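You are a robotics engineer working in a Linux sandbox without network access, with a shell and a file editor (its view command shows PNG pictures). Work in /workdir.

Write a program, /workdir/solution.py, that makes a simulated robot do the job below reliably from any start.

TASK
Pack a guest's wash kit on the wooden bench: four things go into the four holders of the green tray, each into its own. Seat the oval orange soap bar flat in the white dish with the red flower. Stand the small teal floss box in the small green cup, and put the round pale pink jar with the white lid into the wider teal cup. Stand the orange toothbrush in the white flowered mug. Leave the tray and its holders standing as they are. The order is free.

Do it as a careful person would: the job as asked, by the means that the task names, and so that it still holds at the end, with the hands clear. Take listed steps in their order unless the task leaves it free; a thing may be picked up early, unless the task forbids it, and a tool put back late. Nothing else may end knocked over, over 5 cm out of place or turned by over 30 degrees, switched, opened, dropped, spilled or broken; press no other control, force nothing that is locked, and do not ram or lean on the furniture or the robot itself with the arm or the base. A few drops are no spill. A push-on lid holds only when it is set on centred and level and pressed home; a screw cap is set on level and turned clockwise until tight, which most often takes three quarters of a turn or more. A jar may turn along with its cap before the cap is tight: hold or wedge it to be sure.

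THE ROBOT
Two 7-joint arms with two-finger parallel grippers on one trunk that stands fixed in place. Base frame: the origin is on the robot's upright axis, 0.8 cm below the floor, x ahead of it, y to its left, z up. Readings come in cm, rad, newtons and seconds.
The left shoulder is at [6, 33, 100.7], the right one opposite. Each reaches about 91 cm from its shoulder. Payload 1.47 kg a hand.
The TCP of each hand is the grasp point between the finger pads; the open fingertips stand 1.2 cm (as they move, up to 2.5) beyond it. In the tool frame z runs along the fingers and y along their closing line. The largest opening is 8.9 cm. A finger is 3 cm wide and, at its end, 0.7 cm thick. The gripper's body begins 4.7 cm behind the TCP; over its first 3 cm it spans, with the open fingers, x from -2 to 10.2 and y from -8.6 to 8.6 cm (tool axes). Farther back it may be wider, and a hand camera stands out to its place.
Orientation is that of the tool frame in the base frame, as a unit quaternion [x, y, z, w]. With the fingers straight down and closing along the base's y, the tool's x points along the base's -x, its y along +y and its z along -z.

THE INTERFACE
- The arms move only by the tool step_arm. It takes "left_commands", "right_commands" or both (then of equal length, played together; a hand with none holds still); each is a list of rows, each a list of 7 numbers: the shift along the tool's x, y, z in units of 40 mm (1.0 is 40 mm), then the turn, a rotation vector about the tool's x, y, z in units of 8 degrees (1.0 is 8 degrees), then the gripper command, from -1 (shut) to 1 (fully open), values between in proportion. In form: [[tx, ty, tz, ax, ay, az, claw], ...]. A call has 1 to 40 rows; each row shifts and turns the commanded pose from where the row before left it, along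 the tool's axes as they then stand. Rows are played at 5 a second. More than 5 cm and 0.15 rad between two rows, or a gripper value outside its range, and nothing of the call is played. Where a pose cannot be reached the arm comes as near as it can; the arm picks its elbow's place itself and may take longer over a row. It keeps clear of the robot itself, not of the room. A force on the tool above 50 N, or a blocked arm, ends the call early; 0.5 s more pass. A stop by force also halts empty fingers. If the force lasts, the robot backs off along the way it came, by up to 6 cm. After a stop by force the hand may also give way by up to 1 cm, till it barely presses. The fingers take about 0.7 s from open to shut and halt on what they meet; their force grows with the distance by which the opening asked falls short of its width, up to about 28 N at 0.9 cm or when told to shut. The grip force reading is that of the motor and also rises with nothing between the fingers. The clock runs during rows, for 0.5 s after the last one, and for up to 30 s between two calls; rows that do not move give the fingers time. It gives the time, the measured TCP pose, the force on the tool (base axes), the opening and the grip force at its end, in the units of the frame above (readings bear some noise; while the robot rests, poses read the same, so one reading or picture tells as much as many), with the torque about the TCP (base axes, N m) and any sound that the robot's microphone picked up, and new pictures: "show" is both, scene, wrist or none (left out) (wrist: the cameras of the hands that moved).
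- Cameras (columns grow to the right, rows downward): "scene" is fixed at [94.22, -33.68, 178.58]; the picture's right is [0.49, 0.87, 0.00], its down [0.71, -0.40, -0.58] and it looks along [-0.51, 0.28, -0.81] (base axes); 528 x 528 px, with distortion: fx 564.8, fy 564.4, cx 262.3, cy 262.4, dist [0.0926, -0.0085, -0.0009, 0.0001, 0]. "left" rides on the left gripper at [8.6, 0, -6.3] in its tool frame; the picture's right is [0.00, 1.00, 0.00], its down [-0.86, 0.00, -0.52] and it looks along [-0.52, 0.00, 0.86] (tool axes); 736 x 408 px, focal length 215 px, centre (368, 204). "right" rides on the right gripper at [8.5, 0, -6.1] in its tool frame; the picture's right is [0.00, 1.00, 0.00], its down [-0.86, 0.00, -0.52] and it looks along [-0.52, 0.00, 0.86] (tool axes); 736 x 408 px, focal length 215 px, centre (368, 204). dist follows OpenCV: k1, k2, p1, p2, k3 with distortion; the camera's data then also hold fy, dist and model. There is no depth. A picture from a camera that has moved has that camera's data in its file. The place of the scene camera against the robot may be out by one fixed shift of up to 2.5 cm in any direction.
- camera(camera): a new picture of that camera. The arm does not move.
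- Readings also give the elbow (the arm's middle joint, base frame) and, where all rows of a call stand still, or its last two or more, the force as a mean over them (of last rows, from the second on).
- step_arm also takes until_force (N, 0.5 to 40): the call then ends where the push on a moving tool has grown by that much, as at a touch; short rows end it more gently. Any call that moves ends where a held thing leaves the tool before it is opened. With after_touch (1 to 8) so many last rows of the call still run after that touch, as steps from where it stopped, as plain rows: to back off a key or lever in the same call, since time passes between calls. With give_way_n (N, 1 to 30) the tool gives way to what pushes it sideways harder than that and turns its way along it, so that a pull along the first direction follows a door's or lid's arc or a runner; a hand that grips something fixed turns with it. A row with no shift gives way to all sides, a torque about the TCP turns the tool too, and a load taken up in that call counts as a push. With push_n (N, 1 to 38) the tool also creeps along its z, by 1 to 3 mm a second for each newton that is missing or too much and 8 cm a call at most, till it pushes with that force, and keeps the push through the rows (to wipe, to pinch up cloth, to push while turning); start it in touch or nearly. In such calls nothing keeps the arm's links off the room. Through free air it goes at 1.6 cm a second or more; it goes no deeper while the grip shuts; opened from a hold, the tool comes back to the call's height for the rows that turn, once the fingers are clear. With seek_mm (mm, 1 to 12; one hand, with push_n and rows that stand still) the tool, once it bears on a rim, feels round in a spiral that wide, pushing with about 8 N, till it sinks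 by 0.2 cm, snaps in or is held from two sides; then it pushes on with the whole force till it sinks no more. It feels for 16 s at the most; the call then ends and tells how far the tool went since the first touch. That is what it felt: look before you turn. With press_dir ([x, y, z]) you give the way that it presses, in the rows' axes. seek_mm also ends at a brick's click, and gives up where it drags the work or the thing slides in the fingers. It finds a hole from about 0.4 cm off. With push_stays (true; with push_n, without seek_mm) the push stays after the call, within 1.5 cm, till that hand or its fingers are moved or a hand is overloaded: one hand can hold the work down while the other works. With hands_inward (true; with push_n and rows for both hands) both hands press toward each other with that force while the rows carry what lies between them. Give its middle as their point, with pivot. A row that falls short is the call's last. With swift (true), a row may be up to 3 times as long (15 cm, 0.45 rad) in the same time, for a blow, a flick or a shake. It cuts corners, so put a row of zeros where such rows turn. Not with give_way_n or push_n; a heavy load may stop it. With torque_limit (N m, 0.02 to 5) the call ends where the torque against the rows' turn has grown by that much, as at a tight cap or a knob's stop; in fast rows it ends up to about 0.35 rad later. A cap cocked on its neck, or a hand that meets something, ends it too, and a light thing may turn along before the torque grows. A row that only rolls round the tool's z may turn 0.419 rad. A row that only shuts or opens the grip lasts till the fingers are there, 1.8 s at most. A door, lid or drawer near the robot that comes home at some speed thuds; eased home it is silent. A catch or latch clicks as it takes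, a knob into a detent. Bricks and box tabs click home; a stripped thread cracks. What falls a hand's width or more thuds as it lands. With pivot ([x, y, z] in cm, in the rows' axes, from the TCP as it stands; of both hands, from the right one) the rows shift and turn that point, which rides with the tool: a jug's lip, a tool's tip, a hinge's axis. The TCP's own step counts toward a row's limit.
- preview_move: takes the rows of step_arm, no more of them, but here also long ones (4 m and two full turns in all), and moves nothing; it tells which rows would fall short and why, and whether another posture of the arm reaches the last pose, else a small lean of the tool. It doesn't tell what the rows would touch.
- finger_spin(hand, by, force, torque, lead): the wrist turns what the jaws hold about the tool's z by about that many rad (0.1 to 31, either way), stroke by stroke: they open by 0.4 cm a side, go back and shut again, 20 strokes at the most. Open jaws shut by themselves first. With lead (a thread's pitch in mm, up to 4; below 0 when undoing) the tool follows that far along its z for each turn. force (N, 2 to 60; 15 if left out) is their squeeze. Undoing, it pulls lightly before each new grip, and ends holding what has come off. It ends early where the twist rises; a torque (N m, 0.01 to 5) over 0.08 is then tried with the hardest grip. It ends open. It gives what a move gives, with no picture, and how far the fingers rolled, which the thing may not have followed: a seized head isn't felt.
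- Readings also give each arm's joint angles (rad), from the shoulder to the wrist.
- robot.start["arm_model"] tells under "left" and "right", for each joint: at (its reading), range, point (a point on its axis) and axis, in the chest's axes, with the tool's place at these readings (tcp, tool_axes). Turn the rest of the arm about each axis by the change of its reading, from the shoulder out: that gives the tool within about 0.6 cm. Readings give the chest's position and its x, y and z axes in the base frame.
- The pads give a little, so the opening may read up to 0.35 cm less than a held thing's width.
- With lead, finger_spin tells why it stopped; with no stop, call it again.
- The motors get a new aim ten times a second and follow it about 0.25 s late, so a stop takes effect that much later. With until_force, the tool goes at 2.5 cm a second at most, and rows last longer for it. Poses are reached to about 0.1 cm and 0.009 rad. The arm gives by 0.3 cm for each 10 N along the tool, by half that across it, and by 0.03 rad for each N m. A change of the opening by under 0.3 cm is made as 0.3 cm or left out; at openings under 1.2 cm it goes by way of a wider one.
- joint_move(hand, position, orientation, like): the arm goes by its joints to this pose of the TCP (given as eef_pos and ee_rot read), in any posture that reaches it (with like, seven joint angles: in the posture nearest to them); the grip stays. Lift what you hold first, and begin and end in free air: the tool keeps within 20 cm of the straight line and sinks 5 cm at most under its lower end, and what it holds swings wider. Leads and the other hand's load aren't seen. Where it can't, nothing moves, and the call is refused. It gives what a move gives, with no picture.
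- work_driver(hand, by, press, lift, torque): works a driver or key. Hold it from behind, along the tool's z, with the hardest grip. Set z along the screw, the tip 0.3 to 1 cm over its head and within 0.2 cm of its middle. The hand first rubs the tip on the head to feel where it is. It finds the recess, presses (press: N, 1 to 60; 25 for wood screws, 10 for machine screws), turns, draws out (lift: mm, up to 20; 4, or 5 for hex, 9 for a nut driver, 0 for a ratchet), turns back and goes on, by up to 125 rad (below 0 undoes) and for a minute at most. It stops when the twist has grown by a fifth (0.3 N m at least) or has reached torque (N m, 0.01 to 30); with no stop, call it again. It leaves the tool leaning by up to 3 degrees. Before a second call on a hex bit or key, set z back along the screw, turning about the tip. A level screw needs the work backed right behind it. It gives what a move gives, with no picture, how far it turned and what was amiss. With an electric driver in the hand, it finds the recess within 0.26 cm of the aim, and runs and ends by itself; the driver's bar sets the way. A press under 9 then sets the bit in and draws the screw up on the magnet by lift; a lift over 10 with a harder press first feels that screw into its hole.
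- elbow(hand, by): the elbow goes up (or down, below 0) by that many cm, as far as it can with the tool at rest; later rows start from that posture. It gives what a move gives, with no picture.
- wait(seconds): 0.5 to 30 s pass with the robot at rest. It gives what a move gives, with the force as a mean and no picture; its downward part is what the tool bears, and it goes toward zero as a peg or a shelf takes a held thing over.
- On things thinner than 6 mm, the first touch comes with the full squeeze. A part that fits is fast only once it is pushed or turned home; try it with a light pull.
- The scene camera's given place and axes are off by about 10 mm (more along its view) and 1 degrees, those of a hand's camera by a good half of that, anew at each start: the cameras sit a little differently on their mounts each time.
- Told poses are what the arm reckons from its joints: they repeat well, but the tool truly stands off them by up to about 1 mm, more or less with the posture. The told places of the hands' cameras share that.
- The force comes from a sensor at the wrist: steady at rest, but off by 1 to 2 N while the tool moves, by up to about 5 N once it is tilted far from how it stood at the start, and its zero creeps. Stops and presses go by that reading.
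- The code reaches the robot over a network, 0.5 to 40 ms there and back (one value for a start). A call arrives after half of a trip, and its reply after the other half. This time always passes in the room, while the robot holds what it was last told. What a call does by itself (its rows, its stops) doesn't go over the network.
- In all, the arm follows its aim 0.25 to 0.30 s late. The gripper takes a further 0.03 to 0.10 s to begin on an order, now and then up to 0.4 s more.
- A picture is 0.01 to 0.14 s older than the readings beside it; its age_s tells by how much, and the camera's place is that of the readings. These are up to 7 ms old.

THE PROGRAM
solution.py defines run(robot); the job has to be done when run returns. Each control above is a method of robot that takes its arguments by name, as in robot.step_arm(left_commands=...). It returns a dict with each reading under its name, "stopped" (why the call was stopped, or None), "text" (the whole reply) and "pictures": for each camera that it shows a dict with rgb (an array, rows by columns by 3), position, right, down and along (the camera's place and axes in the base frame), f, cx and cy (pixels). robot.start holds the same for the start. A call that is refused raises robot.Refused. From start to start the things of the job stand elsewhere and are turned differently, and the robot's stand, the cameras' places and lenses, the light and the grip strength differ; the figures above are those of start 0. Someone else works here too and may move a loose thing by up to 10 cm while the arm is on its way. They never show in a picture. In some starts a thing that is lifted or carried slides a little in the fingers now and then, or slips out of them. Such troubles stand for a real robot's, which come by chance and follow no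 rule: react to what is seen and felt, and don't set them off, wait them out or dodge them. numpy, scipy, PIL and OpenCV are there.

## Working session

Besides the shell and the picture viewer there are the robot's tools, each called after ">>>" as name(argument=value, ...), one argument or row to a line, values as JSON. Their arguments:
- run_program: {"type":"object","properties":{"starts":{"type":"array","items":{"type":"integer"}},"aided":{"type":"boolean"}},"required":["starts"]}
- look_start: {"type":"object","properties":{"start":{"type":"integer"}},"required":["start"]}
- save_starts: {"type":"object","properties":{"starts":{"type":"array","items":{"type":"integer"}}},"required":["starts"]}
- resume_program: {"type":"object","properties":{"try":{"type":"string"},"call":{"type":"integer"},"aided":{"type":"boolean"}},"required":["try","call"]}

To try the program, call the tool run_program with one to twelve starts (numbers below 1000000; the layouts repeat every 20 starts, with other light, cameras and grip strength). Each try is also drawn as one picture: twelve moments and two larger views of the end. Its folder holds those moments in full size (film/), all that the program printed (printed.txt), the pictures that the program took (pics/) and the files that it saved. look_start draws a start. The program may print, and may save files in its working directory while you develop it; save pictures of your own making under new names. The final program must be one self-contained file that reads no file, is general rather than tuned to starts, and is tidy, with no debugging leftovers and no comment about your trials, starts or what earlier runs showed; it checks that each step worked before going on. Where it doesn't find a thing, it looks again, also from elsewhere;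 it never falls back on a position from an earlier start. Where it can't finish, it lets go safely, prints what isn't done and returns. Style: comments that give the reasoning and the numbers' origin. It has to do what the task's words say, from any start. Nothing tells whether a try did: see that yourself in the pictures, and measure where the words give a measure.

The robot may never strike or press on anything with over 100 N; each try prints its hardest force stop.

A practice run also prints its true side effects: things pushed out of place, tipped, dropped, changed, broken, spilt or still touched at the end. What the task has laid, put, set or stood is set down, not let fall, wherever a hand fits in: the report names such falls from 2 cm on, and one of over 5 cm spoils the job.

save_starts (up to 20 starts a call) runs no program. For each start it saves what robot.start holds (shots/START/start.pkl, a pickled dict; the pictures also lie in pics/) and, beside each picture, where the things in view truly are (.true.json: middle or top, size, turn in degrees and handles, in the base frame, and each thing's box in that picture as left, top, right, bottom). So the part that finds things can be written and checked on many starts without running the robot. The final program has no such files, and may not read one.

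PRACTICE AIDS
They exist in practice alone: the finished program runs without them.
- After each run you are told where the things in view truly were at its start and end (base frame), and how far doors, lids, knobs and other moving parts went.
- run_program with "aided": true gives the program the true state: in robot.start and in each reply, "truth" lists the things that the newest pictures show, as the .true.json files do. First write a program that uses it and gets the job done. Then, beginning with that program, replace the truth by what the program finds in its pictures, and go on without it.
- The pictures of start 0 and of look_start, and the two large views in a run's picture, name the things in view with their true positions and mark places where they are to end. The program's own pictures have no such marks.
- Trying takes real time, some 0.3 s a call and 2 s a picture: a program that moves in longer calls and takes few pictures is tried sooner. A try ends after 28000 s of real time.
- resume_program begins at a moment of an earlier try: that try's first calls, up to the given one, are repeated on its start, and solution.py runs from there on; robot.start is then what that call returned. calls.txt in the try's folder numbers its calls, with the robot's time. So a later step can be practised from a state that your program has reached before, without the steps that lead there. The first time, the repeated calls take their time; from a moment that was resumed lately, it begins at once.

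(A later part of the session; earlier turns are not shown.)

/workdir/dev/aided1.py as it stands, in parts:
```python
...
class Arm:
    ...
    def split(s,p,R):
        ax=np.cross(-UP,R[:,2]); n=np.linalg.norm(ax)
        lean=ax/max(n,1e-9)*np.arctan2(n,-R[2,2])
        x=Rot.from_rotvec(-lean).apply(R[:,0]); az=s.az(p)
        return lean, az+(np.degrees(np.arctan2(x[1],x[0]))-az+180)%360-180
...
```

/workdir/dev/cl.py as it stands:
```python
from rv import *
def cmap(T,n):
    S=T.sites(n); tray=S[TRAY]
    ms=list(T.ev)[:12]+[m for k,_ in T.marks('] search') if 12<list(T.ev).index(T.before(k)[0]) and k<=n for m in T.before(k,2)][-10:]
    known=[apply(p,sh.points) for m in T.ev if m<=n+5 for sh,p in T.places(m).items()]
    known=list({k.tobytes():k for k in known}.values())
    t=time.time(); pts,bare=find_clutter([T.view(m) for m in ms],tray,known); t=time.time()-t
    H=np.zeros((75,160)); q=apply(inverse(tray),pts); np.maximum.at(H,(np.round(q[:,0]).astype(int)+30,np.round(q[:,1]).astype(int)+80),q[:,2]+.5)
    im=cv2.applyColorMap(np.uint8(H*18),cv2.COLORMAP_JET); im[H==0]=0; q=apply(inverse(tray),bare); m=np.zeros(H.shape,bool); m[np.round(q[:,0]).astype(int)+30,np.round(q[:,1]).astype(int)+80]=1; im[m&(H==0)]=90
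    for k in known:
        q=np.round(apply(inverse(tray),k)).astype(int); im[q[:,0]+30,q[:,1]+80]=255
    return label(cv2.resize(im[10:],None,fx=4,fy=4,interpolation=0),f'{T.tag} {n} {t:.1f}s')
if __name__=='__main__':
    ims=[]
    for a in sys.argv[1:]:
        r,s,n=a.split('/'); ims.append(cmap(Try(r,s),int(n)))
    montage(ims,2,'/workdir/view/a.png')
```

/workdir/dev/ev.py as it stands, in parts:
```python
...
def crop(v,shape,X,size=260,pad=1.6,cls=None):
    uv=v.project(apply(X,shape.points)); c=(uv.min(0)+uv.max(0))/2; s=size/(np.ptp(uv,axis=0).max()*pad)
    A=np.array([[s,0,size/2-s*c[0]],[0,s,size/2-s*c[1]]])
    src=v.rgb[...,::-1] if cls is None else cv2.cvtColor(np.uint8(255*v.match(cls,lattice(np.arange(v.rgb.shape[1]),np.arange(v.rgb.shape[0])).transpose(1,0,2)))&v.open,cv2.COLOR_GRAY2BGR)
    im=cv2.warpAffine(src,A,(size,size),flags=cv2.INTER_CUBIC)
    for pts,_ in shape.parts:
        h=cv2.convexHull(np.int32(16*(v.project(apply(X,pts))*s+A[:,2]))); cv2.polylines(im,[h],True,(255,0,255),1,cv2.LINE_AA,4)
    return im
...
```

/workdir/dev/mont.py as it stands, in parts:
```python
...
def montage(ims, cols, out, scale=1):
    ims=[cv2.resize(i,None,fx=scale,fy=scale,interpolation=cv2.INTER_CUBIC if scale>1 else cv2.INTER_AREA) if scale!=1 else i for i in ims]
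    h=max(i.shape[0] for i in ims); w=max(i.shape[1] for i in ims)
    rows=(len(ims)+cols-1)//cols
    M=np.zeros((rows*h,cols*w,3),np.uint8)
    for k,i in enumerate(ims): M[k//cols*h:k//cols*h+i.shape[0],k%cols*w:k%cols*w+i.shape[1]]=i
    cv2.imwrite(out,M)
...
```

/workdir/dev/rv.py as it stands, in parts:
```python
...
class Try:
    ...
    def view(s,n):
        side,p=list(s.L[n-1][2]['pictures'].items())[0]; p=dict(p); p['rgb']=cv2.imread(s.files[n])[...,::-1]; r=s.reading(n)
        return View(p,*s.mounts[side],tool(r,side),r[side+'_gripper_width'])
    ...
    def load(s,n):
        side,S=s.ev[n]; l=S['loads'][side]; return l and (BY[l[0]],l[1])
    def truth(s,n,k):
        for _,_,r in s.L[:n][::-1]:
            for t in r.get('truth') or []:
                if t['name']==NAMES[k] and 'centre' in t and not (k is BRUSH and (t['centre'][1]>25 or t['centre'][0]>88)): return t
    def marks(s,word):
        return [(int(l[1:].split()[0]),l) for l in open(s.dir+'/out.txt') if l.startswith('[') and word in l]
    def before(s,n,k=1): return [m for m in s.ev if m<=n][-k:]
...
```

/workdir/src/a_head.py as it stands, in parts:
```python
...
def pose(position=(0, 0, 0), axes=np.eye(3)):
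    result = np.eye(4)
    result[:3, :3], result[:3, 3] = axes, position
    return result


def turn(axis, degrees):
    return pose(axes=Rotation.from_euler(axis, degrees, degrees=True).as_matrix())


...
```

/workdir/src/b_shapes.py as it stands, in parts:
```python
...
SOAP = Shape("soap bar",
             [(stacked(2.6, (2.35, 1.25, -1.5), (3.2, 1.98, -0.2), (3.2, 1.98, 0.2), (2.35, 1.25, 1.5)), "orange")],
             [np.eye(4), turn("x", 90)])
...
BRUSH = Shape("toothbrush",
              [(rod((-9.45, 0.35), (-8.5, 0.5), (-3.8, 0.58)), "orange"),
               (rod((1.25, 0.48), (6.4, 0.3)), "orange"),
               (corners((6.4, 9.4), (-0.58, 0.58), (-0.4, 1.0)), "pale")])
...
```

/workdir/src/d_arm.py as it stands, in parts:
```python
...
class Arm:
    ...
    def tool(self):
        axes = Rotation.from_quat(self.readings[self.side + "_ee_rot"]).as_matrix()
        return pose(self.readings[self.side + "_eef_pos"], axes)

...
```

```bash
cd /workdir && sed -n '11,17p' runs/008_start10/out.txt | cut -c1-150; cd dev && python - <<'E'
from cl import *
T=Try(8,10)
for n in range(58,74):
    k,a,r=T.L[n-1]; t=T.truth(n,SOAP)
    if k=='step_arm': print(n,r['time_s'],r['left_eef_pos'],r['left_gripper_width'],t['centre'],t['yaw'],t['tilt'])
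T=Try(8,15)
for n in (134,135,136): k,a,r=T.L[n-1]; print(n,r['time_s'],r['right_eef_pos'],len(a['right_commands']),r['text'][-200:].split('\n')[-1])
montage([cmap(T,70)]+[cv2.resize(T.view(m).rgb[...,::-1],(640,355)) for m in T.before(70,1)+T.before(143,2)],2,'/workdir/view/a.png')
E
```

```text
[57 114s] search soap bar 0.99 [39.44 44.74 86.97] err [ 0.04 -0.06  0.07] dyaw -0 tilt 0
[58 114s] plan soap bar to [33.06  6.96] left 2.2 w6.4 (87,0,30) (41,0,33)
The soap bar: the fingers did not close on it as planned.
[71 136s] search soap bar 0.99 [38.21 39.63 86.97] err [0.11 0.03 0.07] dyaw 0 tilt 0
[72 136s] plan soap bar to [33.06  6.96] left 2.5 w6.4 (-85,0,28) (41,0,33)
[80 152s] picked 6.32 27.6
[84 158s] load belief [33.14  6.94 94.97] err [ 0.04 -0.06  0.07] dyaw -0 tilt 1 fit [33.09  6.94 94.83] err [-0.01 -0.06 -0.07] dyaw -0 tilt 1
59 115.2 [38.44, 36.72, 101.21] 7.97 [39.4, 44.8, 86.9] 16.0 0
60 119.7 [39.45, 44.79, 95.0] 7.97 [39.4, 44.8, 86.9] 16.0 0
62 121.1 [39.45, 44.8, 94.98] 7.97 [39.4, 44.8, 86.9] 16.0 0
63 124.1 [39.45, 44.79, 89.41] 7.97 [38.1, 39.6, 86.9] 16.0 0
64 125.6 [39.5, 44.79, 88.49] 7.97 [38.1, 39.6, 86.9] 16.0 0
65 127.0 [39.5, 44.79, 88.49] 0.0 [38.1, 39.6, 86.9] 16.0 0
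66 127.9 [39.5, 44.79, 88.49] 1.0 [38.1, 39.6, 86.9] 16.0 0
67 130.1 [39.44, 44.79, 94.94] 1.0 [38.1, 39.6, 86.9] 16.0 0
68 134.0 [33.66, 50.33, 101.16] 1.0 [38.1, 39.6, 86.9] 16.0 0
70 136.2 [38.37, 36.73, 101.1] 1.0 [38.1, 39.6, 86.9] 16.0 0
73 138.3 [38.37, 36.76, 101.1] 7.99 [38.1, 39.6, 86.9] 16.0 0
134 223.6 [62.25, -40.83, 92.32] 5 chest axes: [[1.0, 0.0, 0.0], [0.0, 1.0, 0.0], [0.0, 0.0, 1.0]]
135 226.8 [67.3, -20.97, 103.34] 15 stopped in row 14 (right hand): the held thing left the tool; the commanded pose is now the measured one
136 230.8 [52.8, -48.79, 102.15] 17 chest axes: [[1.0, 0.0, 0.0], [0.0, 1.0, 0.0], [0.0, 0.0, 1.0]]
```

View /workdir/view/a.png

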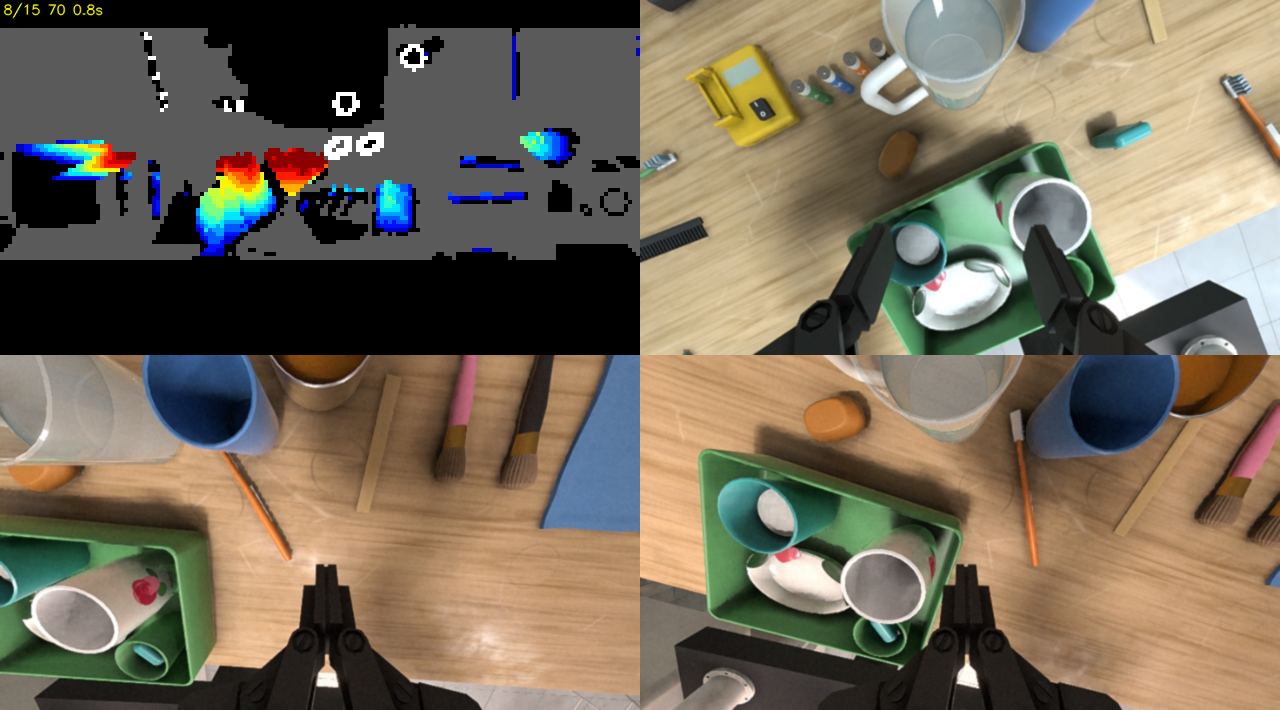

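```bash
cd /workdir/dev && python - <<'E'
from rv import *
ims=[]
for st in (3,5,6,10):
    T=Try(8,st)
    for n,_ in T.marks('load belief'):
        sh,h=T.load(n-1); X=T.view(n-1).tool@h
        ims+=[crop(T.view(n),sh,X,240,1.5 if sh is BRUSH else 3.5)]
    n=T.marks('seated tooth')[0][0]; t=T.truth(n,BRUSH); X=pose(t['centre'])@turn('z',t['yaw'])@turn('y',-t['tilt'])@pose((0,0,-.2))
    ims+=[crop(T.view(m),BRUSH,X,240,1.6) for m in T.before(n,2)]
montage(ims,6,'/workdir/view/a.png')
E
grep -h "load belief" ../runs/008_start{3,4,5,6,10}/out.txt | sed 's/.*belief \[[^]]*\] err/belief/; s/dyaw [-0-9]* tilt \([0-9]*\) fit \[[^]]*\] err/\1 fit/; s/dyaw.*//' | paste - - 
```

```text
belief [-0.04  0.08  0.19] 0 fit [0.06 0.08 0.21] 	belief [-0.09  0.17 -0.06] 1 fit [-0.1   0.17 -0.12] 
belief [ 0.04 -0.16 -0.07] 0 fit [-0.01 -0.21 -0.23] 	belief [ 0.28 -0.3  -0.04] 72 fit [ 0.44 -0.46 -0.1 ] 
belief [-0.02 -0.03  0.25] 0 fit [-0.16  0.04  0.16] 	belief [-0.06  0.07 -0.  ] 0 fit [-0.09  0.07 -0.08] 
belief [0.06 0.14 0.06] 0 fit [0.1  0.18 0.09] 	belief [ 0.12  0.11 -0.22] 72 fit [ 0.23  0.18 -0.31] 
belief [ 0.12 -0.09  0.27] 0 fit [-0.06  0.01  0.36] 	belief [ 0.03 -0.    0.08] 0 fit [-0.12  0.01 -0.13] 
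belief [-0.05  0.04  0.65] 0 fit [-0.07  0.03 -0.14] 	belief [ 0.16 -0.17  0.16] 72 fit [ 0.25 -0.31 -0.13] 
belief [-0.02  0.06  0.15] 0 fit [-0.11  0.06  0.25] 	belief [ 0.04  0.07 -0.01] 0 fit [-0.    0.07  0.11] 
belief [-0.08 -0.07  0.01] 1 fit [-0.    0.   -0.05] 	belief [ 0.2  -0.03 -0.17] 72 fit [ 0.11 -0.03 -0.55] 
belief [ 0.06 -0.06  0.23] 1 fit [-0.19  0.09  0.09] 	belief [ 0.04 -0.06  0.07] 1 fit [-0.01 -0.06 -0.07] 
belief [-0.17 -0.13  0.05] 0 fit [-0.05 -0.02  0.01] 	belief [ 0.02 -0.24 -0.01] 72 fit [ 0.04 -0.31 -0.05] 
```

View /workdir/view/a.png

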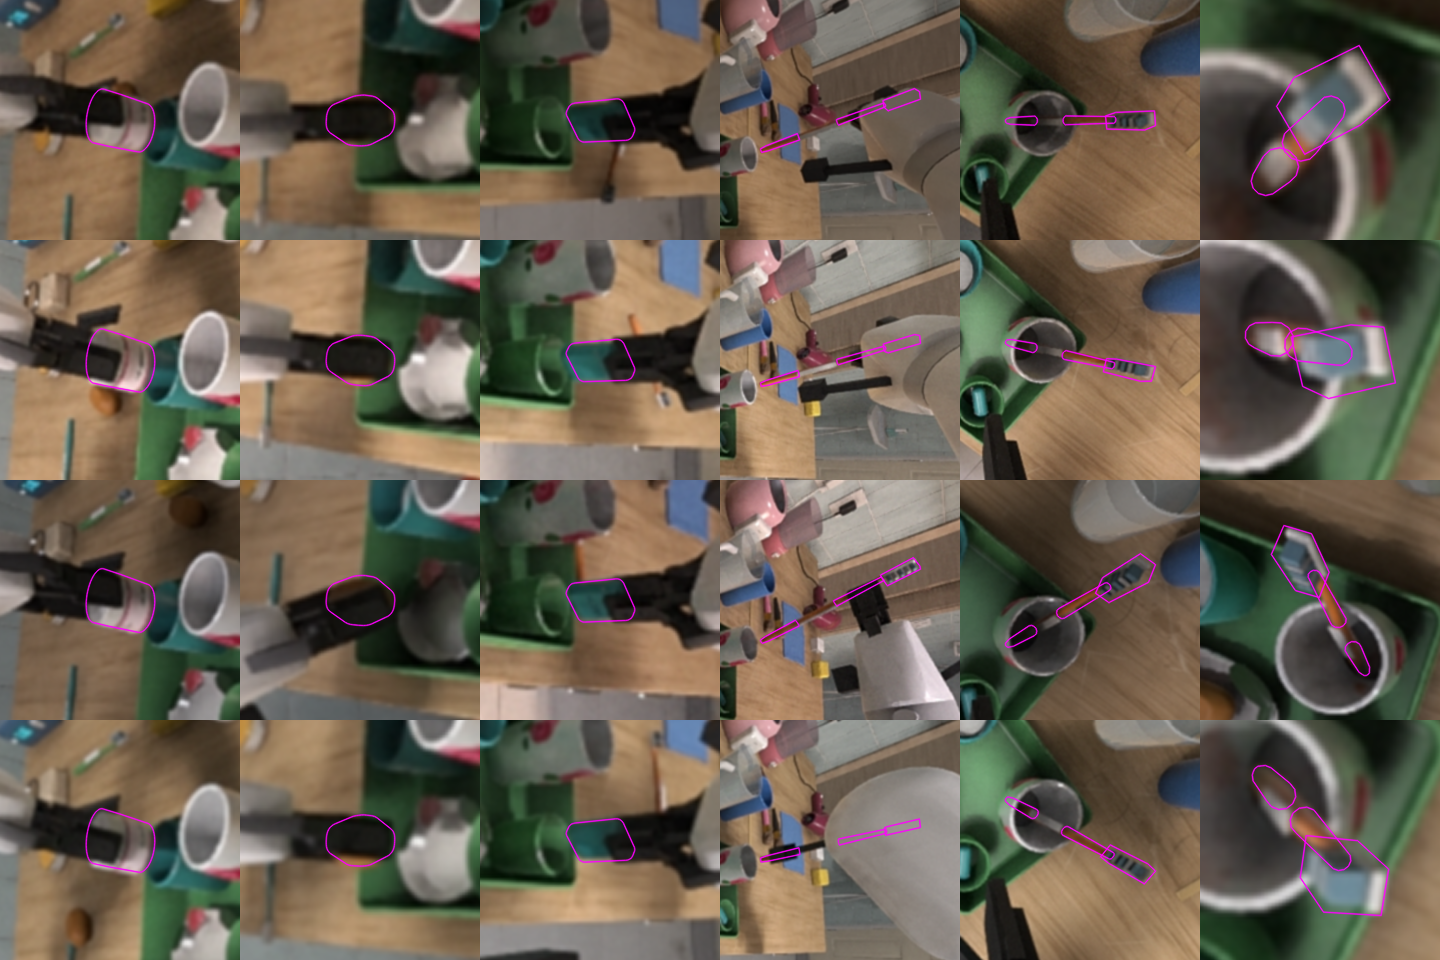

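```bash
cd /workdir && wc -l src/*.py dev/*.py && cat src/a_head.py src/b_shapes.py
```

```text
  104 src/a_head.py
  114 src/b_shapes.py
  355 src/c_vision.py
  142 src/d_arm.py
  187 src/e_plan.py
  300 src/f_task.py
  111 dev/aided1.py
   51 dev/base0.py
    5 dev/build.py
   17 dev/cl.py
   27 dev/col.py
   40 dev/ev.py
   15 dev/ev2.py
   36 dev/ev3.py
   23 dev/fing.py
   18 dev/lg.py
   13 dev/mont.py
   30 dev/plan_ev.py
   22 dev/replay.py
   24 dev/rim.py
   27 dev/rv.py
   63 dev/trace.py
   67 dev/vis0.py
 1791 total
"""Pack a wash kit: soap, floss box, jar and toothbrush go into their holders.

Outline
  1. Both hand cameras survey the bench. The wood grain calibrates their mounts
     and gives the bench's height.
  2. The tray, the holders and the four things are measured by fitting their
     known outlines to several pictures at once.
  3. For each thing a grip is chosen that the arm reaches, and that keeps the
     hand clear, both where the thing lies and at its holder.
  4. The thing is looked at again before the grip, in the hand and in the
     holder. If it has moved, slid or fallen, the step is planned anew.

Lengths are in cm, angles in degrees unless they are joint angles or rotation
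vectors, and poses are 4 x 4 matrices in the base frame.
"""
import itertools
from collections import namedtuple

import cv2
import numpy as np
from scipy import ndimage
from scipy.optimize import least_squares
from scipy.spatial import cKDTree
from scipy.spatial.transform import Rotation

UP = np.array([0.0, 0.0, 1.0])


class Setback(Exception):
    """A step did not work out; the caller looks again and plans anew."""


# ---------------------------------------------------------------- geometry

def pose(position=(0, 0, 0), axes=np.eye(3)):
    result = np.eye(4)
    result[:3, :3], result[:3, 3] = axes, position
    return result


def turn(axis, degrees):
    return pose(axes=Rotation.from_euler(axis, degrees, degrees=True).as_matrix())


def twist(six):
    """The pose made of a shift and a rotation vector."""
    return pose(six[:3], cv2.Rodrigues(np.array(six[3:], float))[0])


def inverse(frame):
    return pose(-frame[:3, :3].T @ frame[:3, 3], frame[:3, :3].T)


def apply(frame, points):
    return np.asarray(points, float) @ frame[:3, :3].T + frame[:3, 3]


def raised(frame, height):
    return pose(UP * height) @ frame


def unit(vectors):
    return vectors / np.maximum(np.linalg.norm(vectors, axis=-1, keepdims=True), 1e-9)


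def heading(vector):
    return np.degrees(np.arctan2(vector[1], vector[0]))


def angle_between(a, b):
    return np.degrees(np.arccos(np.clip(unit(a) @ unit(b), -1, 1)))


def wrapped(degrees):
    return (degrees + 180) % 360 - 180


def distance(a, b):
    return np.linalg.norm(a[:3, 3] - b[:3, 3])


def cheapest(options):
    """The option, a tuple that begins with its cost, that costs least."""
    return min(options, key=lambda option: option[0])


def pointing_down(yaw, tilt=0.0):
    """Tool axes with the camera's side toward yaw, the fingers leant that way by tilt."""
    return turn("z", yaw) @ turn("x", 180) @ turn("y", tilt)


def ring(a, b, z, power=2.0, count=48):
    """Points round a level ellipse; a power over 2 makes it squarer."""
    t = np.linspace(0, 2 * np.pi, count, endpoint=False)
    radius = (np.abs(np.cos(t)) ** power + np.abs(np.sin(t)) ** power) ** (-1 / power)
    return np.column_stack([a * radius * np.cos(t), b * radius * np.sin(t), np.full(count, z)])


def lattice(*axes):
    return np.stack(np.meshgrid(*axes, indexing="ij"), -1).astype(float)


def corners(*spans):
    return lattice(*spans).reshape(-1, 3)


# ---------------------------------------------------------------- the hand

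FULL_OPENING = 8.9
CAMERA = np.array([8.6, 0.0, -6.3])      # in the tool frame, near enough for aiming


def fingertip_reach(opening):
    """How far the fingertips stand beyond the TCP: 1.2 when open, 2.5 at most.

    The fingers swing on 5.5 cm links, which hang straight at an opening of 1.8.
    """
    return np.sqrt(5.5 ** 2 - ((opening - 1.8) / 2) ** 2) - 3.0


def hand_boxes(opening):
    """The hand's +y half as boxes (x, y and z spans) in the tool frame.

    The figures are the robot's stated ones, filled in from rectified pictures.
    """
    half, tip = opening / 2, fingertip_reach(opening)
    return np.array([
        [(-1.5, 1.5), (half, half + 0.75), (tip - 4, tip)],               # finger
        [(-1.0, 1.0), (half, half + 1.35), (tip - 4, tip - 1.15)],        # its rib
        [(-1.6, 1.6), (half - 0.3, half + 2.2), (tip - 5.2, tip - 4)],    # knuckle
        [(-1.6, 1.6), (half - 3.0, half + 4.2), (-8, tip - 5.2)],         # links
        [(-2.3, 2.3), (-5.3, 5.3), (-8, -4.7)],                           # palm
        [(-5.5, 3.8), (-6.0, 6.0), (-16, -8)],                            # motor
        [(6.5, 10.3), (-1.4, 1.4), (-9, -4.7)],                           # camera
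        [(3.0, 9.0), (-0.7, 0.7), (-13, -7)],                             # its stalk
        [(-4.0, 4.0), (-4.0, 4.0), (-29, -16)],                           # wrist
    ])


# ---------------------------------------------------------------- the wash kit
# Sizes are those of the things themselves. Heights count from the bench.

class Holder:
    def __init__(self, name, colour, half_axes, rim, floor):
        self.name, self.colour, self.half_axes = name, colour, half_axes
        self.rim, self.floor = rim, floor

    def outline(self, height, grow=0.0, count=48):
        a, b = self.half_axes
        return ring(a + grow, b + grow, height, 24 if self is TRAY else 2, count)

    def surrounds(self, local, grow=0.0):
        """Whether points in the holder's frame lie within its rim, seen from above."""
        scaled = local[..., :2] / (np.array(self.half_axes) + grow)
        return np.linalg.norm(scaled, np.inf if self is TRAY else 2, axis=-1) < 1

    def wall(self):
        """Points on its wall, closer round it than a finger is thick."""
        count = int(8 * sum(self.half_axes))
        return np.vstack([self.outline(height, 0, count) for height in np.arange(self.rim, 1, -1.5)])


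TRAY = Holder("green tray", "green", (9.9, 12.9), 6.0, 0.4)
DISH = Holder("flowered dish", "pale", (7.0, 4.6), 2.7, 1.0)
GREEN_CUP = Holder("green cup", "green", (3.05, 3.05), 6.45, 0.9)
TEAL_CUP = Holder("teal cup", "teal", (3.45, 3.45), 7.45, 0.9)
MUG = Holder("flowered mug", "pale", (3.3, 3.3), 10.95, 1.0)
BARE_SPOT = Holder("bench", "wood", (0, 0), 0.0, 0.0)       # where a thing is set down to be gripped anew
CUPS = (GREEN_CUP, TEAL_CUP, MUG)


class Shape:
    """Convex parts, each a point cloud with a colour, about the shape's middle."""

    def __init__(self, name, parts, rests=(np.eye(4),)):
        self.name, self.parts = name, parts
        self.rests = rests                # the ways it can lie on a level top
        self.points = np.vstack([points for points, _ in parts])
        self.box = np.column_stack([self.points.min(0), self.points.max(0)])
        self.filling = corners(*[np.linspace(low, high, int(high - low) + 2) for low, high in self.box])

    def resting(self, axes, x, y, level):
        """The pose with these axes whose lowest point is at level."""
        return pose((x, y, level - (self.points @ axes[2, :3]).min()), axes[:3, :3])


def stacked(power, *layers):
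    return np.vstack([ring(a, b, z, power) for a, b, z in layers])


def rounded_box(half_sizes, radius):
    ball = unit(corners(*[(-1, -0.4, 0, 0.4, 1)] * 3))
    inner = corners(*[(radius - half, half - radius) for half in half_sizes])
    return np.vstack([corner + radius * ball[(ball * corner >= 0).all(1)] for corner in inner])


def rod(*stations):
    """A piece of the toothbrush's stem, from (x, radius) pairs."""
    return np.vstack([ring(r, r, x, count=12)[:, [2, 0, 1]] for x, r in stations])


SOAP = Shape("soap bar",
             [(stacked(2.6, (2.35, 1.25, -1.5), (3.2, 1.98, -0.2), (3.2, 1.98, 0.2), (2.35, 1.25, 1.5)), "orange")],
             [np.eye(4), turn("x", 90)])
FLOSS = Shape("floss box", [(rounded_box((2.1, 0.9, 2.4), 0.6), "teal")],
              [np.eye(4), turn("x", 90), turn("y", 90)])
JAR = Shape("jar", [(stacked(2, (2.5, 2.5, -2.05), (2.6, 2.6, 0.65), (2.6, 2.6, 2.05)), "pale")],
            [np.eye(4), turn("y", 90)])
# x runs from the butt to the head. The stem's white middle is left out.
BRUSH = Shape("toothbrush",
              [(rod((-9.45, 0.35), (-8.5, 0.5), (-3.8, 0.58)), "orange"),
               (rod((1.25, 0.48), (6.4, 0.3)), "orange"),
               (corners((6.4, 9.4), (-0.58, 0.58), (-0.4, 1.0)), "pale")])
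STEM = Shape("stem", BRUSH.parts[:2])       # looks the same however the brush is rolled
TRAY_SHAPE = Shape("tray", [(np.vstack([TRAY.outline(-3, -0.3), TRAY.outline(3)]), "green")])
DISH_SHAPE = Shape("dish", [(stacked(2, (5.0, 3.0, -1.1), (7.05, 4.6, 1.1)), "pale")])

HOLDER_OF = {JAR: TEAL_CUP, SOAP: DISH, FLOSS: GREEN_CUP, BRUSH: MUG}
```

```bash
cd /workdir && cat src/c_vision.py
```

```text
# ---------------------------------------------------------------- pictures

# Colours are told by log(R/G) and log(G/B), which shade leaves alone. These are
# the bench's in neutral light; each camera's cast is taken out against them.
WOOD = np.array([0.19, 0.28])


def ramp(values, none, full):
    return np.clip((values - none) / (full - none), 0, 1)


# How well a pixel matches a colour, from 0 to 1. The ramps lie between the
# clusters of wood, orange (0.45, 0.65), green (-0.5, 0.5), teal (-0.7, 0.05),
# yellow (0.3, 1) and white or pink (0 to 0.3, 0.05). v is the log brightness.
COLOURS = {
    "orange": lambda a, b, v: ramp(a + b, 0.58, 0.85) * ramp(a - 0.33 * b, 0, 0.08) * ramp(b, 0.1, 0.25),
    "green": lambda a, b, v: ramp(a, 0.02, -0.25) * ramp(b, 0.12, 0.25),
    "teal": lambda a, b, v: ramp(a, 0.05, -0.3) * ramp(b, 0.32, 0.22) * ramp(b, -0.22, -0.1),
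    "pale": lambda a, b, v: ramp(b, 0.25, 0.13) * ramp(a, -0.35, -0.18) * ramp(v, 3.4, 3.9),
    "wood": lambda a, b, v: (ramp(np.abs(a - 0.68 * b), 0.08, 0.04) * ramp(a + b, 0.26, 0.36)
                             * ramp(a + b, 0.8, 0.68) * ramp(v, 3.2, 3.5)),
}


def sample(image, pixels):
    """Bilinear values at an array of (column, row) pairs; 0 outside the image."""
    flat = pixels.reshape(-1, 2).astype(np.float32)
    table = np.resize(flat, (len(flat) // 1000 + 1, 1000, 2))
    values = cv2.remap(image, table, None, cv2.INTER_LINEAR)
    return values.reshape(-1, *image.shape[2:])[:len(flat)].reshape(*pixels.shape[:-1], *image.shape[2:])


class View:
    """A picture and its camera. mount (the camera's offset from its told pose)
    and cast are arrays shared with that camera's other views."""

    def __init__(self, picture, mount=np.zeros(6), cast=np.zeros(2), tool=None, opening=None):
        axes = np.column_stack([picture[key] for key in ("right", "down", "along")])
        self.told = pose(picture["position"], Rotation.from_matrix(axes).as_matrix())
        self.mount, self.cast, self.tool = mount, cast, tool
        self.focal = picture["f"]
        self.centre = np.array([picture["cx"], picture["cy"]]) - 0.5
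        self.radial = picture["dist"][0] if "dist" in picture else 0.0
        self.rgb = cv2.GaussianBlur(np.asarray(picture["rgb"], np.uint8), (0, 0), 0.7)
        self.maps = {}
        self.open = np.full(self.rgb.shape[:2], 255, np.uint8)     # 0 on the hand itself
        if tool is not None:
            for box, side in itertools.product(hand_boxes(opening)[:5], (1, -1)):
                self.paint(self.open, apply(tool, corners(*box) * (1, side, 1)), 0)
            self.open = cv2.erode(self.open, np.ones((5, 5)))

    @property
    def frame(self):
        return self.told @ twist(self.mount)

    def project(self, points):
        local = apply(inverse(self.frame), points)
        flat = local[..., :2] / np.maximum(local[..., 2:], 0.1)
        if self.radial:
            flat = flat * (1 + self.radial * (flat ** 2).sum(-1, keepdims=True))
        return np.clip(self.centre + self.focal * flat, -1e4, 1e4)

    def on_level(self, pixels, level):
        frame = self.frame
        rays = np.column_stack([(pixels - self.centre) / self.focal, np.ones(len(pixels))]) @ frame[:3, :3].T
        return frame[:3, 3] + rays * (level - frame[2, 3]) / rays[:, 2:]

    def paint(self, image, points, value):
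        cv2.fillConvexPoly(image, cv2.convexHull(np.int32(np.round(self.project(points)))), value)

    def shows(self, pixels):
        return sample(self.open, pixels) > 250

    def chroma(self):
        red, green, blue = cv2.split(np.log(self.rgb.astype(np.float32) + 4))
        return red - green, green - blue, np.maximum(red, green)

    def match(self, colour, pixels):
        key = (colour, *self.cast)
        if key not in self.maps:
            a, b, v = self.chroma()
            self.maps[key] = np.uint8(255 * COLOURS[colour](a - self.cast[0], b - self.cast[1], v))
        return sample(self.maps[key], pixels) / 255


def balance_colours(views):
    """Find a camera's cast from the commonest brownish colour, which is the bench's."""
    found = []
    for view in views:
        a, b, v = view.chroma()
        brown = (np.abs(a - WOOD[0]) < 0.15) & (np.abs(b - WOOD[1]) < 0.16) & (v > 4)
        found.append(np.column_stack([a[brown], b[brown]]))
    views[0].cast[:] = np.median(np.vstack(found), axis=0) - WOOD


def grain_map(view, grid):
    """The wood grain as seen from straight above, and where there is wood."""
    pixels = view.project(grid)
    sharp = np.linalg.norm(grid - view.frame[:3, 3], axis=-1) < 50
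    wood = np.uint8((view.match("wood", pixels) > 0.3) & view.shows(pixels) & sharp)
    wood = np.float32(cv2.erode(cv2.medianBlur(wood, 5), np.ones((5, 5))))
    grain = sample(view.chroma()[2], pixels)
    grain -= cv2.GaussianBlur(grain * wood, (0, 0), 4) / (cv2.GaussianBlur(wood, (0, 0), 4) + 1e-6)
    return cv2.GaussianBlur(np.clip(grain * wood, -0.08, 0.08), (0, 0), 1), wood


def grain_matches(first, second, search, half=24):
    """Yield cell, shift and weight matrix of each patch found in both grain maps.

    The weights follow the match's sharpness, which is low along the grain.
    """
    wide = half + search
    shared = cv2.blur(first[1] * second[1], (2 * half + 1,) * 2) > 0.7
    for row, column in wide + half * np.argwhere(shared[wide:-wide:half, wide:-wide:half]):
        scores = cv2.matchTemplate(second[0][row - wide:row + wide + 1, column - wide:column + wide + 1],
                                   first[0][row - half:row + half + 1, column - half:column + half + 1],
                                   cv2.TM_CCOEFF_NORMED)
        i, j = np.unravel_index(scores.argmax(), scores.shape)
        if scores[i, j] < 0.55 or not (0 < i < 2 * search and 0 < j < 2 * search):
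            continue
        s = scores[i - 1:i + 2, j - 1:j + 2]
        slope = np.array([s[2, 1] - s[0, 1], s[1, 2] - s[1, 0]]) / 2
        mixed = (s[0, 0] + s[2, 2] - s[0, 2] - s[2, 0]) / 4
        bend = -np.array([[s[2, 1] + s[0, 1] - 2 * s[1, 1], mixed], [mixed, s[1, 2] + s[1, 0] - 2 * s[1, 1]]])
        if np.linalg.eigvalsh(bend)[0] > 0.002:
            shift = np.array([i, j]) - search + np.linalg.solve(bend, slope)
            yield (row, column), shift, np.linalg.cholesky(bend / np.trace(bend))


def calibrate(views, middle):
    """Set one camera's mount so that its views of the grain agree; give the bench's height.

    middle is a rough point on the bench. The first round allows for 4 cm of error.
    """
    mount, level = views[0].mount, middle[2]
    for cell, search, noise in ((0.2, 20, 0.4), (0.125, 8, 0.1), (0.125, 4, 0.05)):
        grid = lattice(middle[0] + np.arange(-25, 35, cell), middle[1] + np.arange(-45, 45, cell), [level])[:, :, 0]
        maps = [(view, grain_map(view, grid)) for view in views]
        pairs = []
        for (one, first), (other, second) in itertools.combinations(maps, 2):
            found = [(grid[at], grid[at] + (*shift * cell, 0), weight)
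                     for at, shift, weight in grain_matches(first, second, search)]
            if found:
                here, there, weights = map(np.array, zip(*found))
                pairs.append((one, one.project(here), other, other.project(there), weights / noise))
        if sum(len(pair[1]) for pair in pairs) < 30:
            raise Setback("too little of the bench is in view to calibrate a camera")

        def misfit(values):
            mount[:] = values[:6]
            gaps = [np.einsum("ni,nij->nj", (one.on_level(a, values[6]) - other.on_level(b, values[6]))[:, :2], w)
                    for one, a, other, b, w in pairs]
            # The stated spread of the mounts, 0.7 cm and 0.7 degrees, is a weak prior.
            return np.concatenate([np.vstack(gaps).ravel(), values[:3] / 0.7, values[3:6] / 0.012])

        best = least_squares(misfit, [*mount, level], loss="soft_l1" if search > 10 else "cauchy",
                             x_scale=[1, 1, 1, 0.03, 0.03, 0.03, 1])
        mount[:], level = best.x[:6], best.x[6]
    if np.median(np.abs(best.fun)) * noise > 0.1:
        raise Setback("a camera's views of the bench do not agree")
    return level


# ---------------------------------------------------------------- finding things

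# The freedoms of a fit: columns of (shift, rotation vector) in the base frame.
ANY_WAY = np.eye(6)
ON_A_TOP = ANY_WAY[:, [0, 1, 5]]
SHIFTING = ANY_WAY[:, [0, 1]]
UPRIGHT = ANY_WAY[:, [0, 1, 2, 5]]


def hidden(points, eye, walls):
    """Which points a wall of the tray or of a cup hides from the eye."""
    result = np.zeros(len(points), bool)
    for holder, place in walls.items():
        local, top = apply(inverse(place), points), apply(inverse(place), eye)
        share = np.clip((holder.rim - local[:, 2]) / np.maximum(top[2] - local[:, 2], 1e-6), 0, 1)
        ray = local + np.linspace(0, 1, 8)[:, None, None] * share[:, None] * (top - local)
        inside = holder.surrounds(ray)
        result |= inside.any(0) & ~inside.all(0)
    return result


def outline_steps(shape, place, view, walls, window):
    """Look across the shape's outline, as the view would show it, for its colour's edge.

    Gives, for each visible point of the outline, the pixels to that edge, how
    clear the edge is (0 to 1), and how a twist of the shape moves the point.
    """
    frame, offsets, result = view.frame, np.arange(-window - 3, window + 4), []
    for points, colour in shape.parts:
        world = apply(place, points)
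        flat = view.project(world)
        order = cv2.convexHull(np.float32(flat), returnPoints=False).ravel()
        order = np.append(order, order[0])
        sides = np.diff(flat[order], axis=0)
        run = np.append(0, np.cumsum(np.linalg.norm(sides, axis=1)))
        at = np.interp((np.arange(64) + 0.5) / 64 * run[-1], run, np.arange(len(run)))
        side = np.minimum(at.astype(int), len(sides) - 1)
        edge = world[order[side]] + (at - side)[:, None] * (world[order[side + 1]] - world[order[side]])
        normal = unit(sides[side, ::-1] * (1, -1))
        line = view.project(edge)[:, None] + offsets[:, None] * normal[:, None]
        seen = view.shows(line)
        keep = seen[:, window:window + 7].all(1) & ~hidden(edge, frame[:3, 3], walls)

        # A step is the colour of three pixels inside less that of three outside.
        steps = ndimage.correlate1d(view.match(colour, line), np.array([1, 1, 1, 0, -1, -1, -1]) / 3)
        steps = (steps * ndimage.minimum_filter1d(seen, 7))[:, 3:-3].clip(0)
        ways = offsets[3:-3]
        best = (steps * (1 - 0.4 * np.abs(ways) / window)).argmax(1)
        clarity = steps[np.arange(len(best)), best]
        # Where a blurred colour gives out depends on what lies behind. The sharpest change near it does not.
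        colours = np.float32(sample(view.rgb, line))
        change = np.linalg.norm(colours[:, 4:-2] - colours[:, 2:-4], axis=2) * np.sqrt(steps) * (np.abs(ways - ways[best, None]) <= 3)
        peak = (change - 0.7 * change.max(1, keepdims=True)).clip(0)
        gap = peak @ ways / (peak.sum(1) + 1e-9)

        local = apply(inverse(frame), edge)
        depth = np.maximum(local[:, 2:], 1)
        pull = np.hstack([normal, -(normal * local[:, :2]).sum(1, keepdims=True) / depth])
        pull = view.focal / depth * pull @ frame[:3, :3].T
        result.append(np.column_stack([gap, clarity, pull, np.cross(edge - place[:3, 3], pull)])[keep])
    return np.vstack(result)


def agreement(shape, place, views, walls):
    """The share of the visible outline that lies on an edge of the right colour."""
    steps = np.vstack([outline_steps(shape, place, view, walls, 4) for view in views])
    return (ramp(steps[:, 1], 0.1, 0.4) * ramp(np.abs(steps[:, 0]), 3.5, 1.5)).sum() / max(len(steps), 24)


def fit(shape, place, views, walls, freedoms, windows=(12, 12, 8, 8, 5, 5, 3, 3)):
    """Move a shape within its freedoms till its outline matches the views."""
    for window in windows:
        steps = np.vstack([outline_steps(shape, place, view, walls, window) for view in views])
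        gap, trust, pull = steps[:, 0], ramp(steps[:, 1], 0.1, 0.7), steps[:, 2:] @ freedoms
        change = np.zeros(freedoms.shape[1])
        for _ in range(4):      # reweighting discounts edges that belong to something else
            weighted = pull.T * trust / (1 + ((gap - pull @ change) / (0.3 * window)) ** 2)
            change = np.linalg.solve(weighted @ pull + 30 * np.eye(len(change)), weighted @ gap)
        motion = twist(freedoms @ change)
        place = pose(place[:3, 3] + motion[:3, 3], motion[:3, :3] @ place[:3, :3])
    return place


def colour_map(views, colour, grid):
    """The mean match of a colour at points in space, over the views that show them."""
    total, count = 0, 0
    for view in views:
        pixels = view.project(grid)
        seen = view.shows(pixels)
        total, count = total + view.match(colour, pixels) * seen, count + seen
    return np.float32(total / np.maximum(count, 1.5))


def likely_places(shape, views, middle, level, span, count=3, cell=0.4):
    """Rough (score, pose) pairs: where the shape's footprint has its colours and a band round it has not."""
    size = int(np.linalg.norm(shape.points, axis=1).max() / cell) + 8
    found = []
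    for rest in shape.rests:
        grid = lattice(middle[0] + np.arange(-span[0], span[0], cell), middle[1] + np.arange(-span[1], span[1], cell),
                       [shape.resting(rest, 0, 0, level)[2, 3]])[:, :, 0]
        maps = {colour: colour_map(views, colour, grid) for colour in {colour for _, colour in shape.parts}}
        turns = [turn("z", yaw) @ rest for yaw in (range(0, 360, 5) if shape is BRUSH else range(-90, 90, 15))]
        scores = np.ones((len(turns), *grid.shape[:2]), np.float32)
        for score, axes in zip(scores, turns):
            for points, colour in shape.parts:
                foot = np.zeros((2 * size + 1,) * 2, np.float32)
                cells = np.int32(np.round(apply(axes, points)[:, 1::-1] / cell)) + size
                cv2.fillConvexPoly(foot, cv2.convexHull(cells), 1)
                band = cv2.dilate(foot, np.ones((11, 11))) - cv2.dilate(foot, np.ones((3, 3)))
                score *= cv2.filter2D(maps[colour], -1, foot / foot.sum() - band / band.sum()).clip(0.03)
        best = scores.max(0)
        for _ in range(count):
            i, j = np.unravel_index(best.argmax(), best.shape)
            found.append((best[i, j], shape.resting(turns[scores[:, i, j].argmax()], *grid[i, j, :2], level)))
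            best[np.linalg.norm(grid - grid[i, j], axis=-1) < 4] = 0
    return sorted(found, key=lambda pair: -pair[0])


def find_rim(cup, views, middle, span):
    """The place of a cup near middle (on the bench), and how clearly its rim shows.

    Lit from above, a rim is a thin bright ring, also where green stands on green.
    """
    brightness = [view.chroma()[2] for view in views]
    for cell, width in ((0.2, 0.4), (0.04, 0.3)):
        ways = np.arange(-span, span + cell / 2, cell)
        centres = middle + corners(ways, ways, [0])
        total, count = 0, 0
        for view, image in zip(views, brightness):
            inner, rim, outer = (view.project(centres[:, None] + cup.outline(cup.rim, grow, 32))
                                 for grow in (-width, 0, width))
            seen = view.shows(inner) & view.shows(outer)
            ridge = sum(np.tanh(4 * (sample(image, rim) - sample(image, beside))) for beside in (inner, outer)) / 2
            if cell > 0.1:      # colour picks the cup, but would pull the fine search toward its body
                ridge *= view.match(cup.colour, rim)
            total, count = total + (ridge * seen).sum(1), count + seen.sum(1)
        scores = total / np.maximum(count, 16 * len(views))
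        middle, span = centres[scores.argmax()], 0.28
    return pose(middle), scores.max()


def find_tray(views):
    """The tray's place on the bench, at whatever height within the arms' reach, or None."""
    guesses = [likely_places(TRAY_SHAPE, views, (60, 0), level, (50, 70), 1, 1.0)[0] for level in range(70, 104, 3)]
    place = max(guesses, key=lambda pair: pair[0])[1]
    place = fit(TRAY_SHAPE, place, views, {}, UPRIGHT, (25, 25, 20, 20, 15, 15))
    # Uncalibrated cameras disagree by some pixels, so each may confirm it by itself.
    if max(agreement(TRAY_SHAPE, fit(TRAY_SHAPE, place, [view], {}, UPRIGHT), [view], {}) for view in views) > 0.5:
        return raised(place, -TRAY.rim / 2)
    return None


def find_clutter(views, tray, known):
    """Points that fill whatever else stands on the bench, and points of bare bench.

    A point counts as filled if hardly any view sees the bench or the tray through it.
    known holds the point clouds of things that are accounted for; their pixels say nothing.
    """
    grid = lattice(np.arange(-30, 45), np.arange(-80, 80), np.arange(0.5, 14))
    space = apply(tray, grid)
    ground = space[:, :, 0] - UP * 0.5
    bare = colour_map(views, "wood", ground) > 0.6
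    boards = cv2.morphologyEx(np.uint8(bare), cv2.MORPH_OPEN, np.ones((5, 5)))
    _, patches, sizes, _ = cv2.connectedComponentsWithStats(boards)
    boards *= sizes[patches, cv2.CC_STAT_AREA] > 400       # smaller patches are glints on the floor
    cv2.fillConvexPoly(boards, cv2.convexHull(cv2.findNonZero(boards)), 1)
    front = grid[boards > 0, 0, 0].min()
    inland = (cv2.erode(boards, np.ones((5, 5))) > 0) & ~TRAY.surrounds(grid[:, :, 0], 1.5)

    def filled(points):
        clear, count = 0, 0
        for view in views:
            usable, on_tray = view.open.copy(), np.zeros_like(view.open)
            for cloud in known:
                view.paint(usable, cloud, 0)
            view.paint(on_tray, apply(tray, np.vstack([TRAY.outline(0), TRAY.outline(TRAY.rim)])), 1)
            pixels, eye = view.project(points), view.frame[:3, 3]
            beyond = eye + (points - eye) * (tray[2, 3] - eye[2]) / (points[:, 2:] - eye[2])
            seen = ((sample(cv2.erode(usable, np.ones((7, 7))), pixels) > 250) & ~hidden(points, eye, {TRAY: tray})
                    & (apply(inverse(tray), beyond)[:, 0] > front + 1))
            clear, count = clear + seen * np.maximum(view.match("wood", pixels), sample(on_tray, pixels)), count + seen
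        return (count >= 3) & (clear < np.minimum(0.25 * count, 1.5))

    # What stands on a bench leans out little beyond its foot; a jug's handle by 4.5 cm.
    foot = np.zeros(inland.shape, bool)
    foot[inland] = filled(space[inland, 0])
    near = ndimage.distance_transform_edt(~foot)[..., None] <= np.minimum(grid[..., 2] / 2, 4.5)
    solid = near & inland[..., None]
    solid[solid] = filled(space[solid])
    return space[ndimage.binary_propagation(solid & (grid[..., 2] < 1), np.ones((3, 3, 3)), solid)], ground[bare]
```

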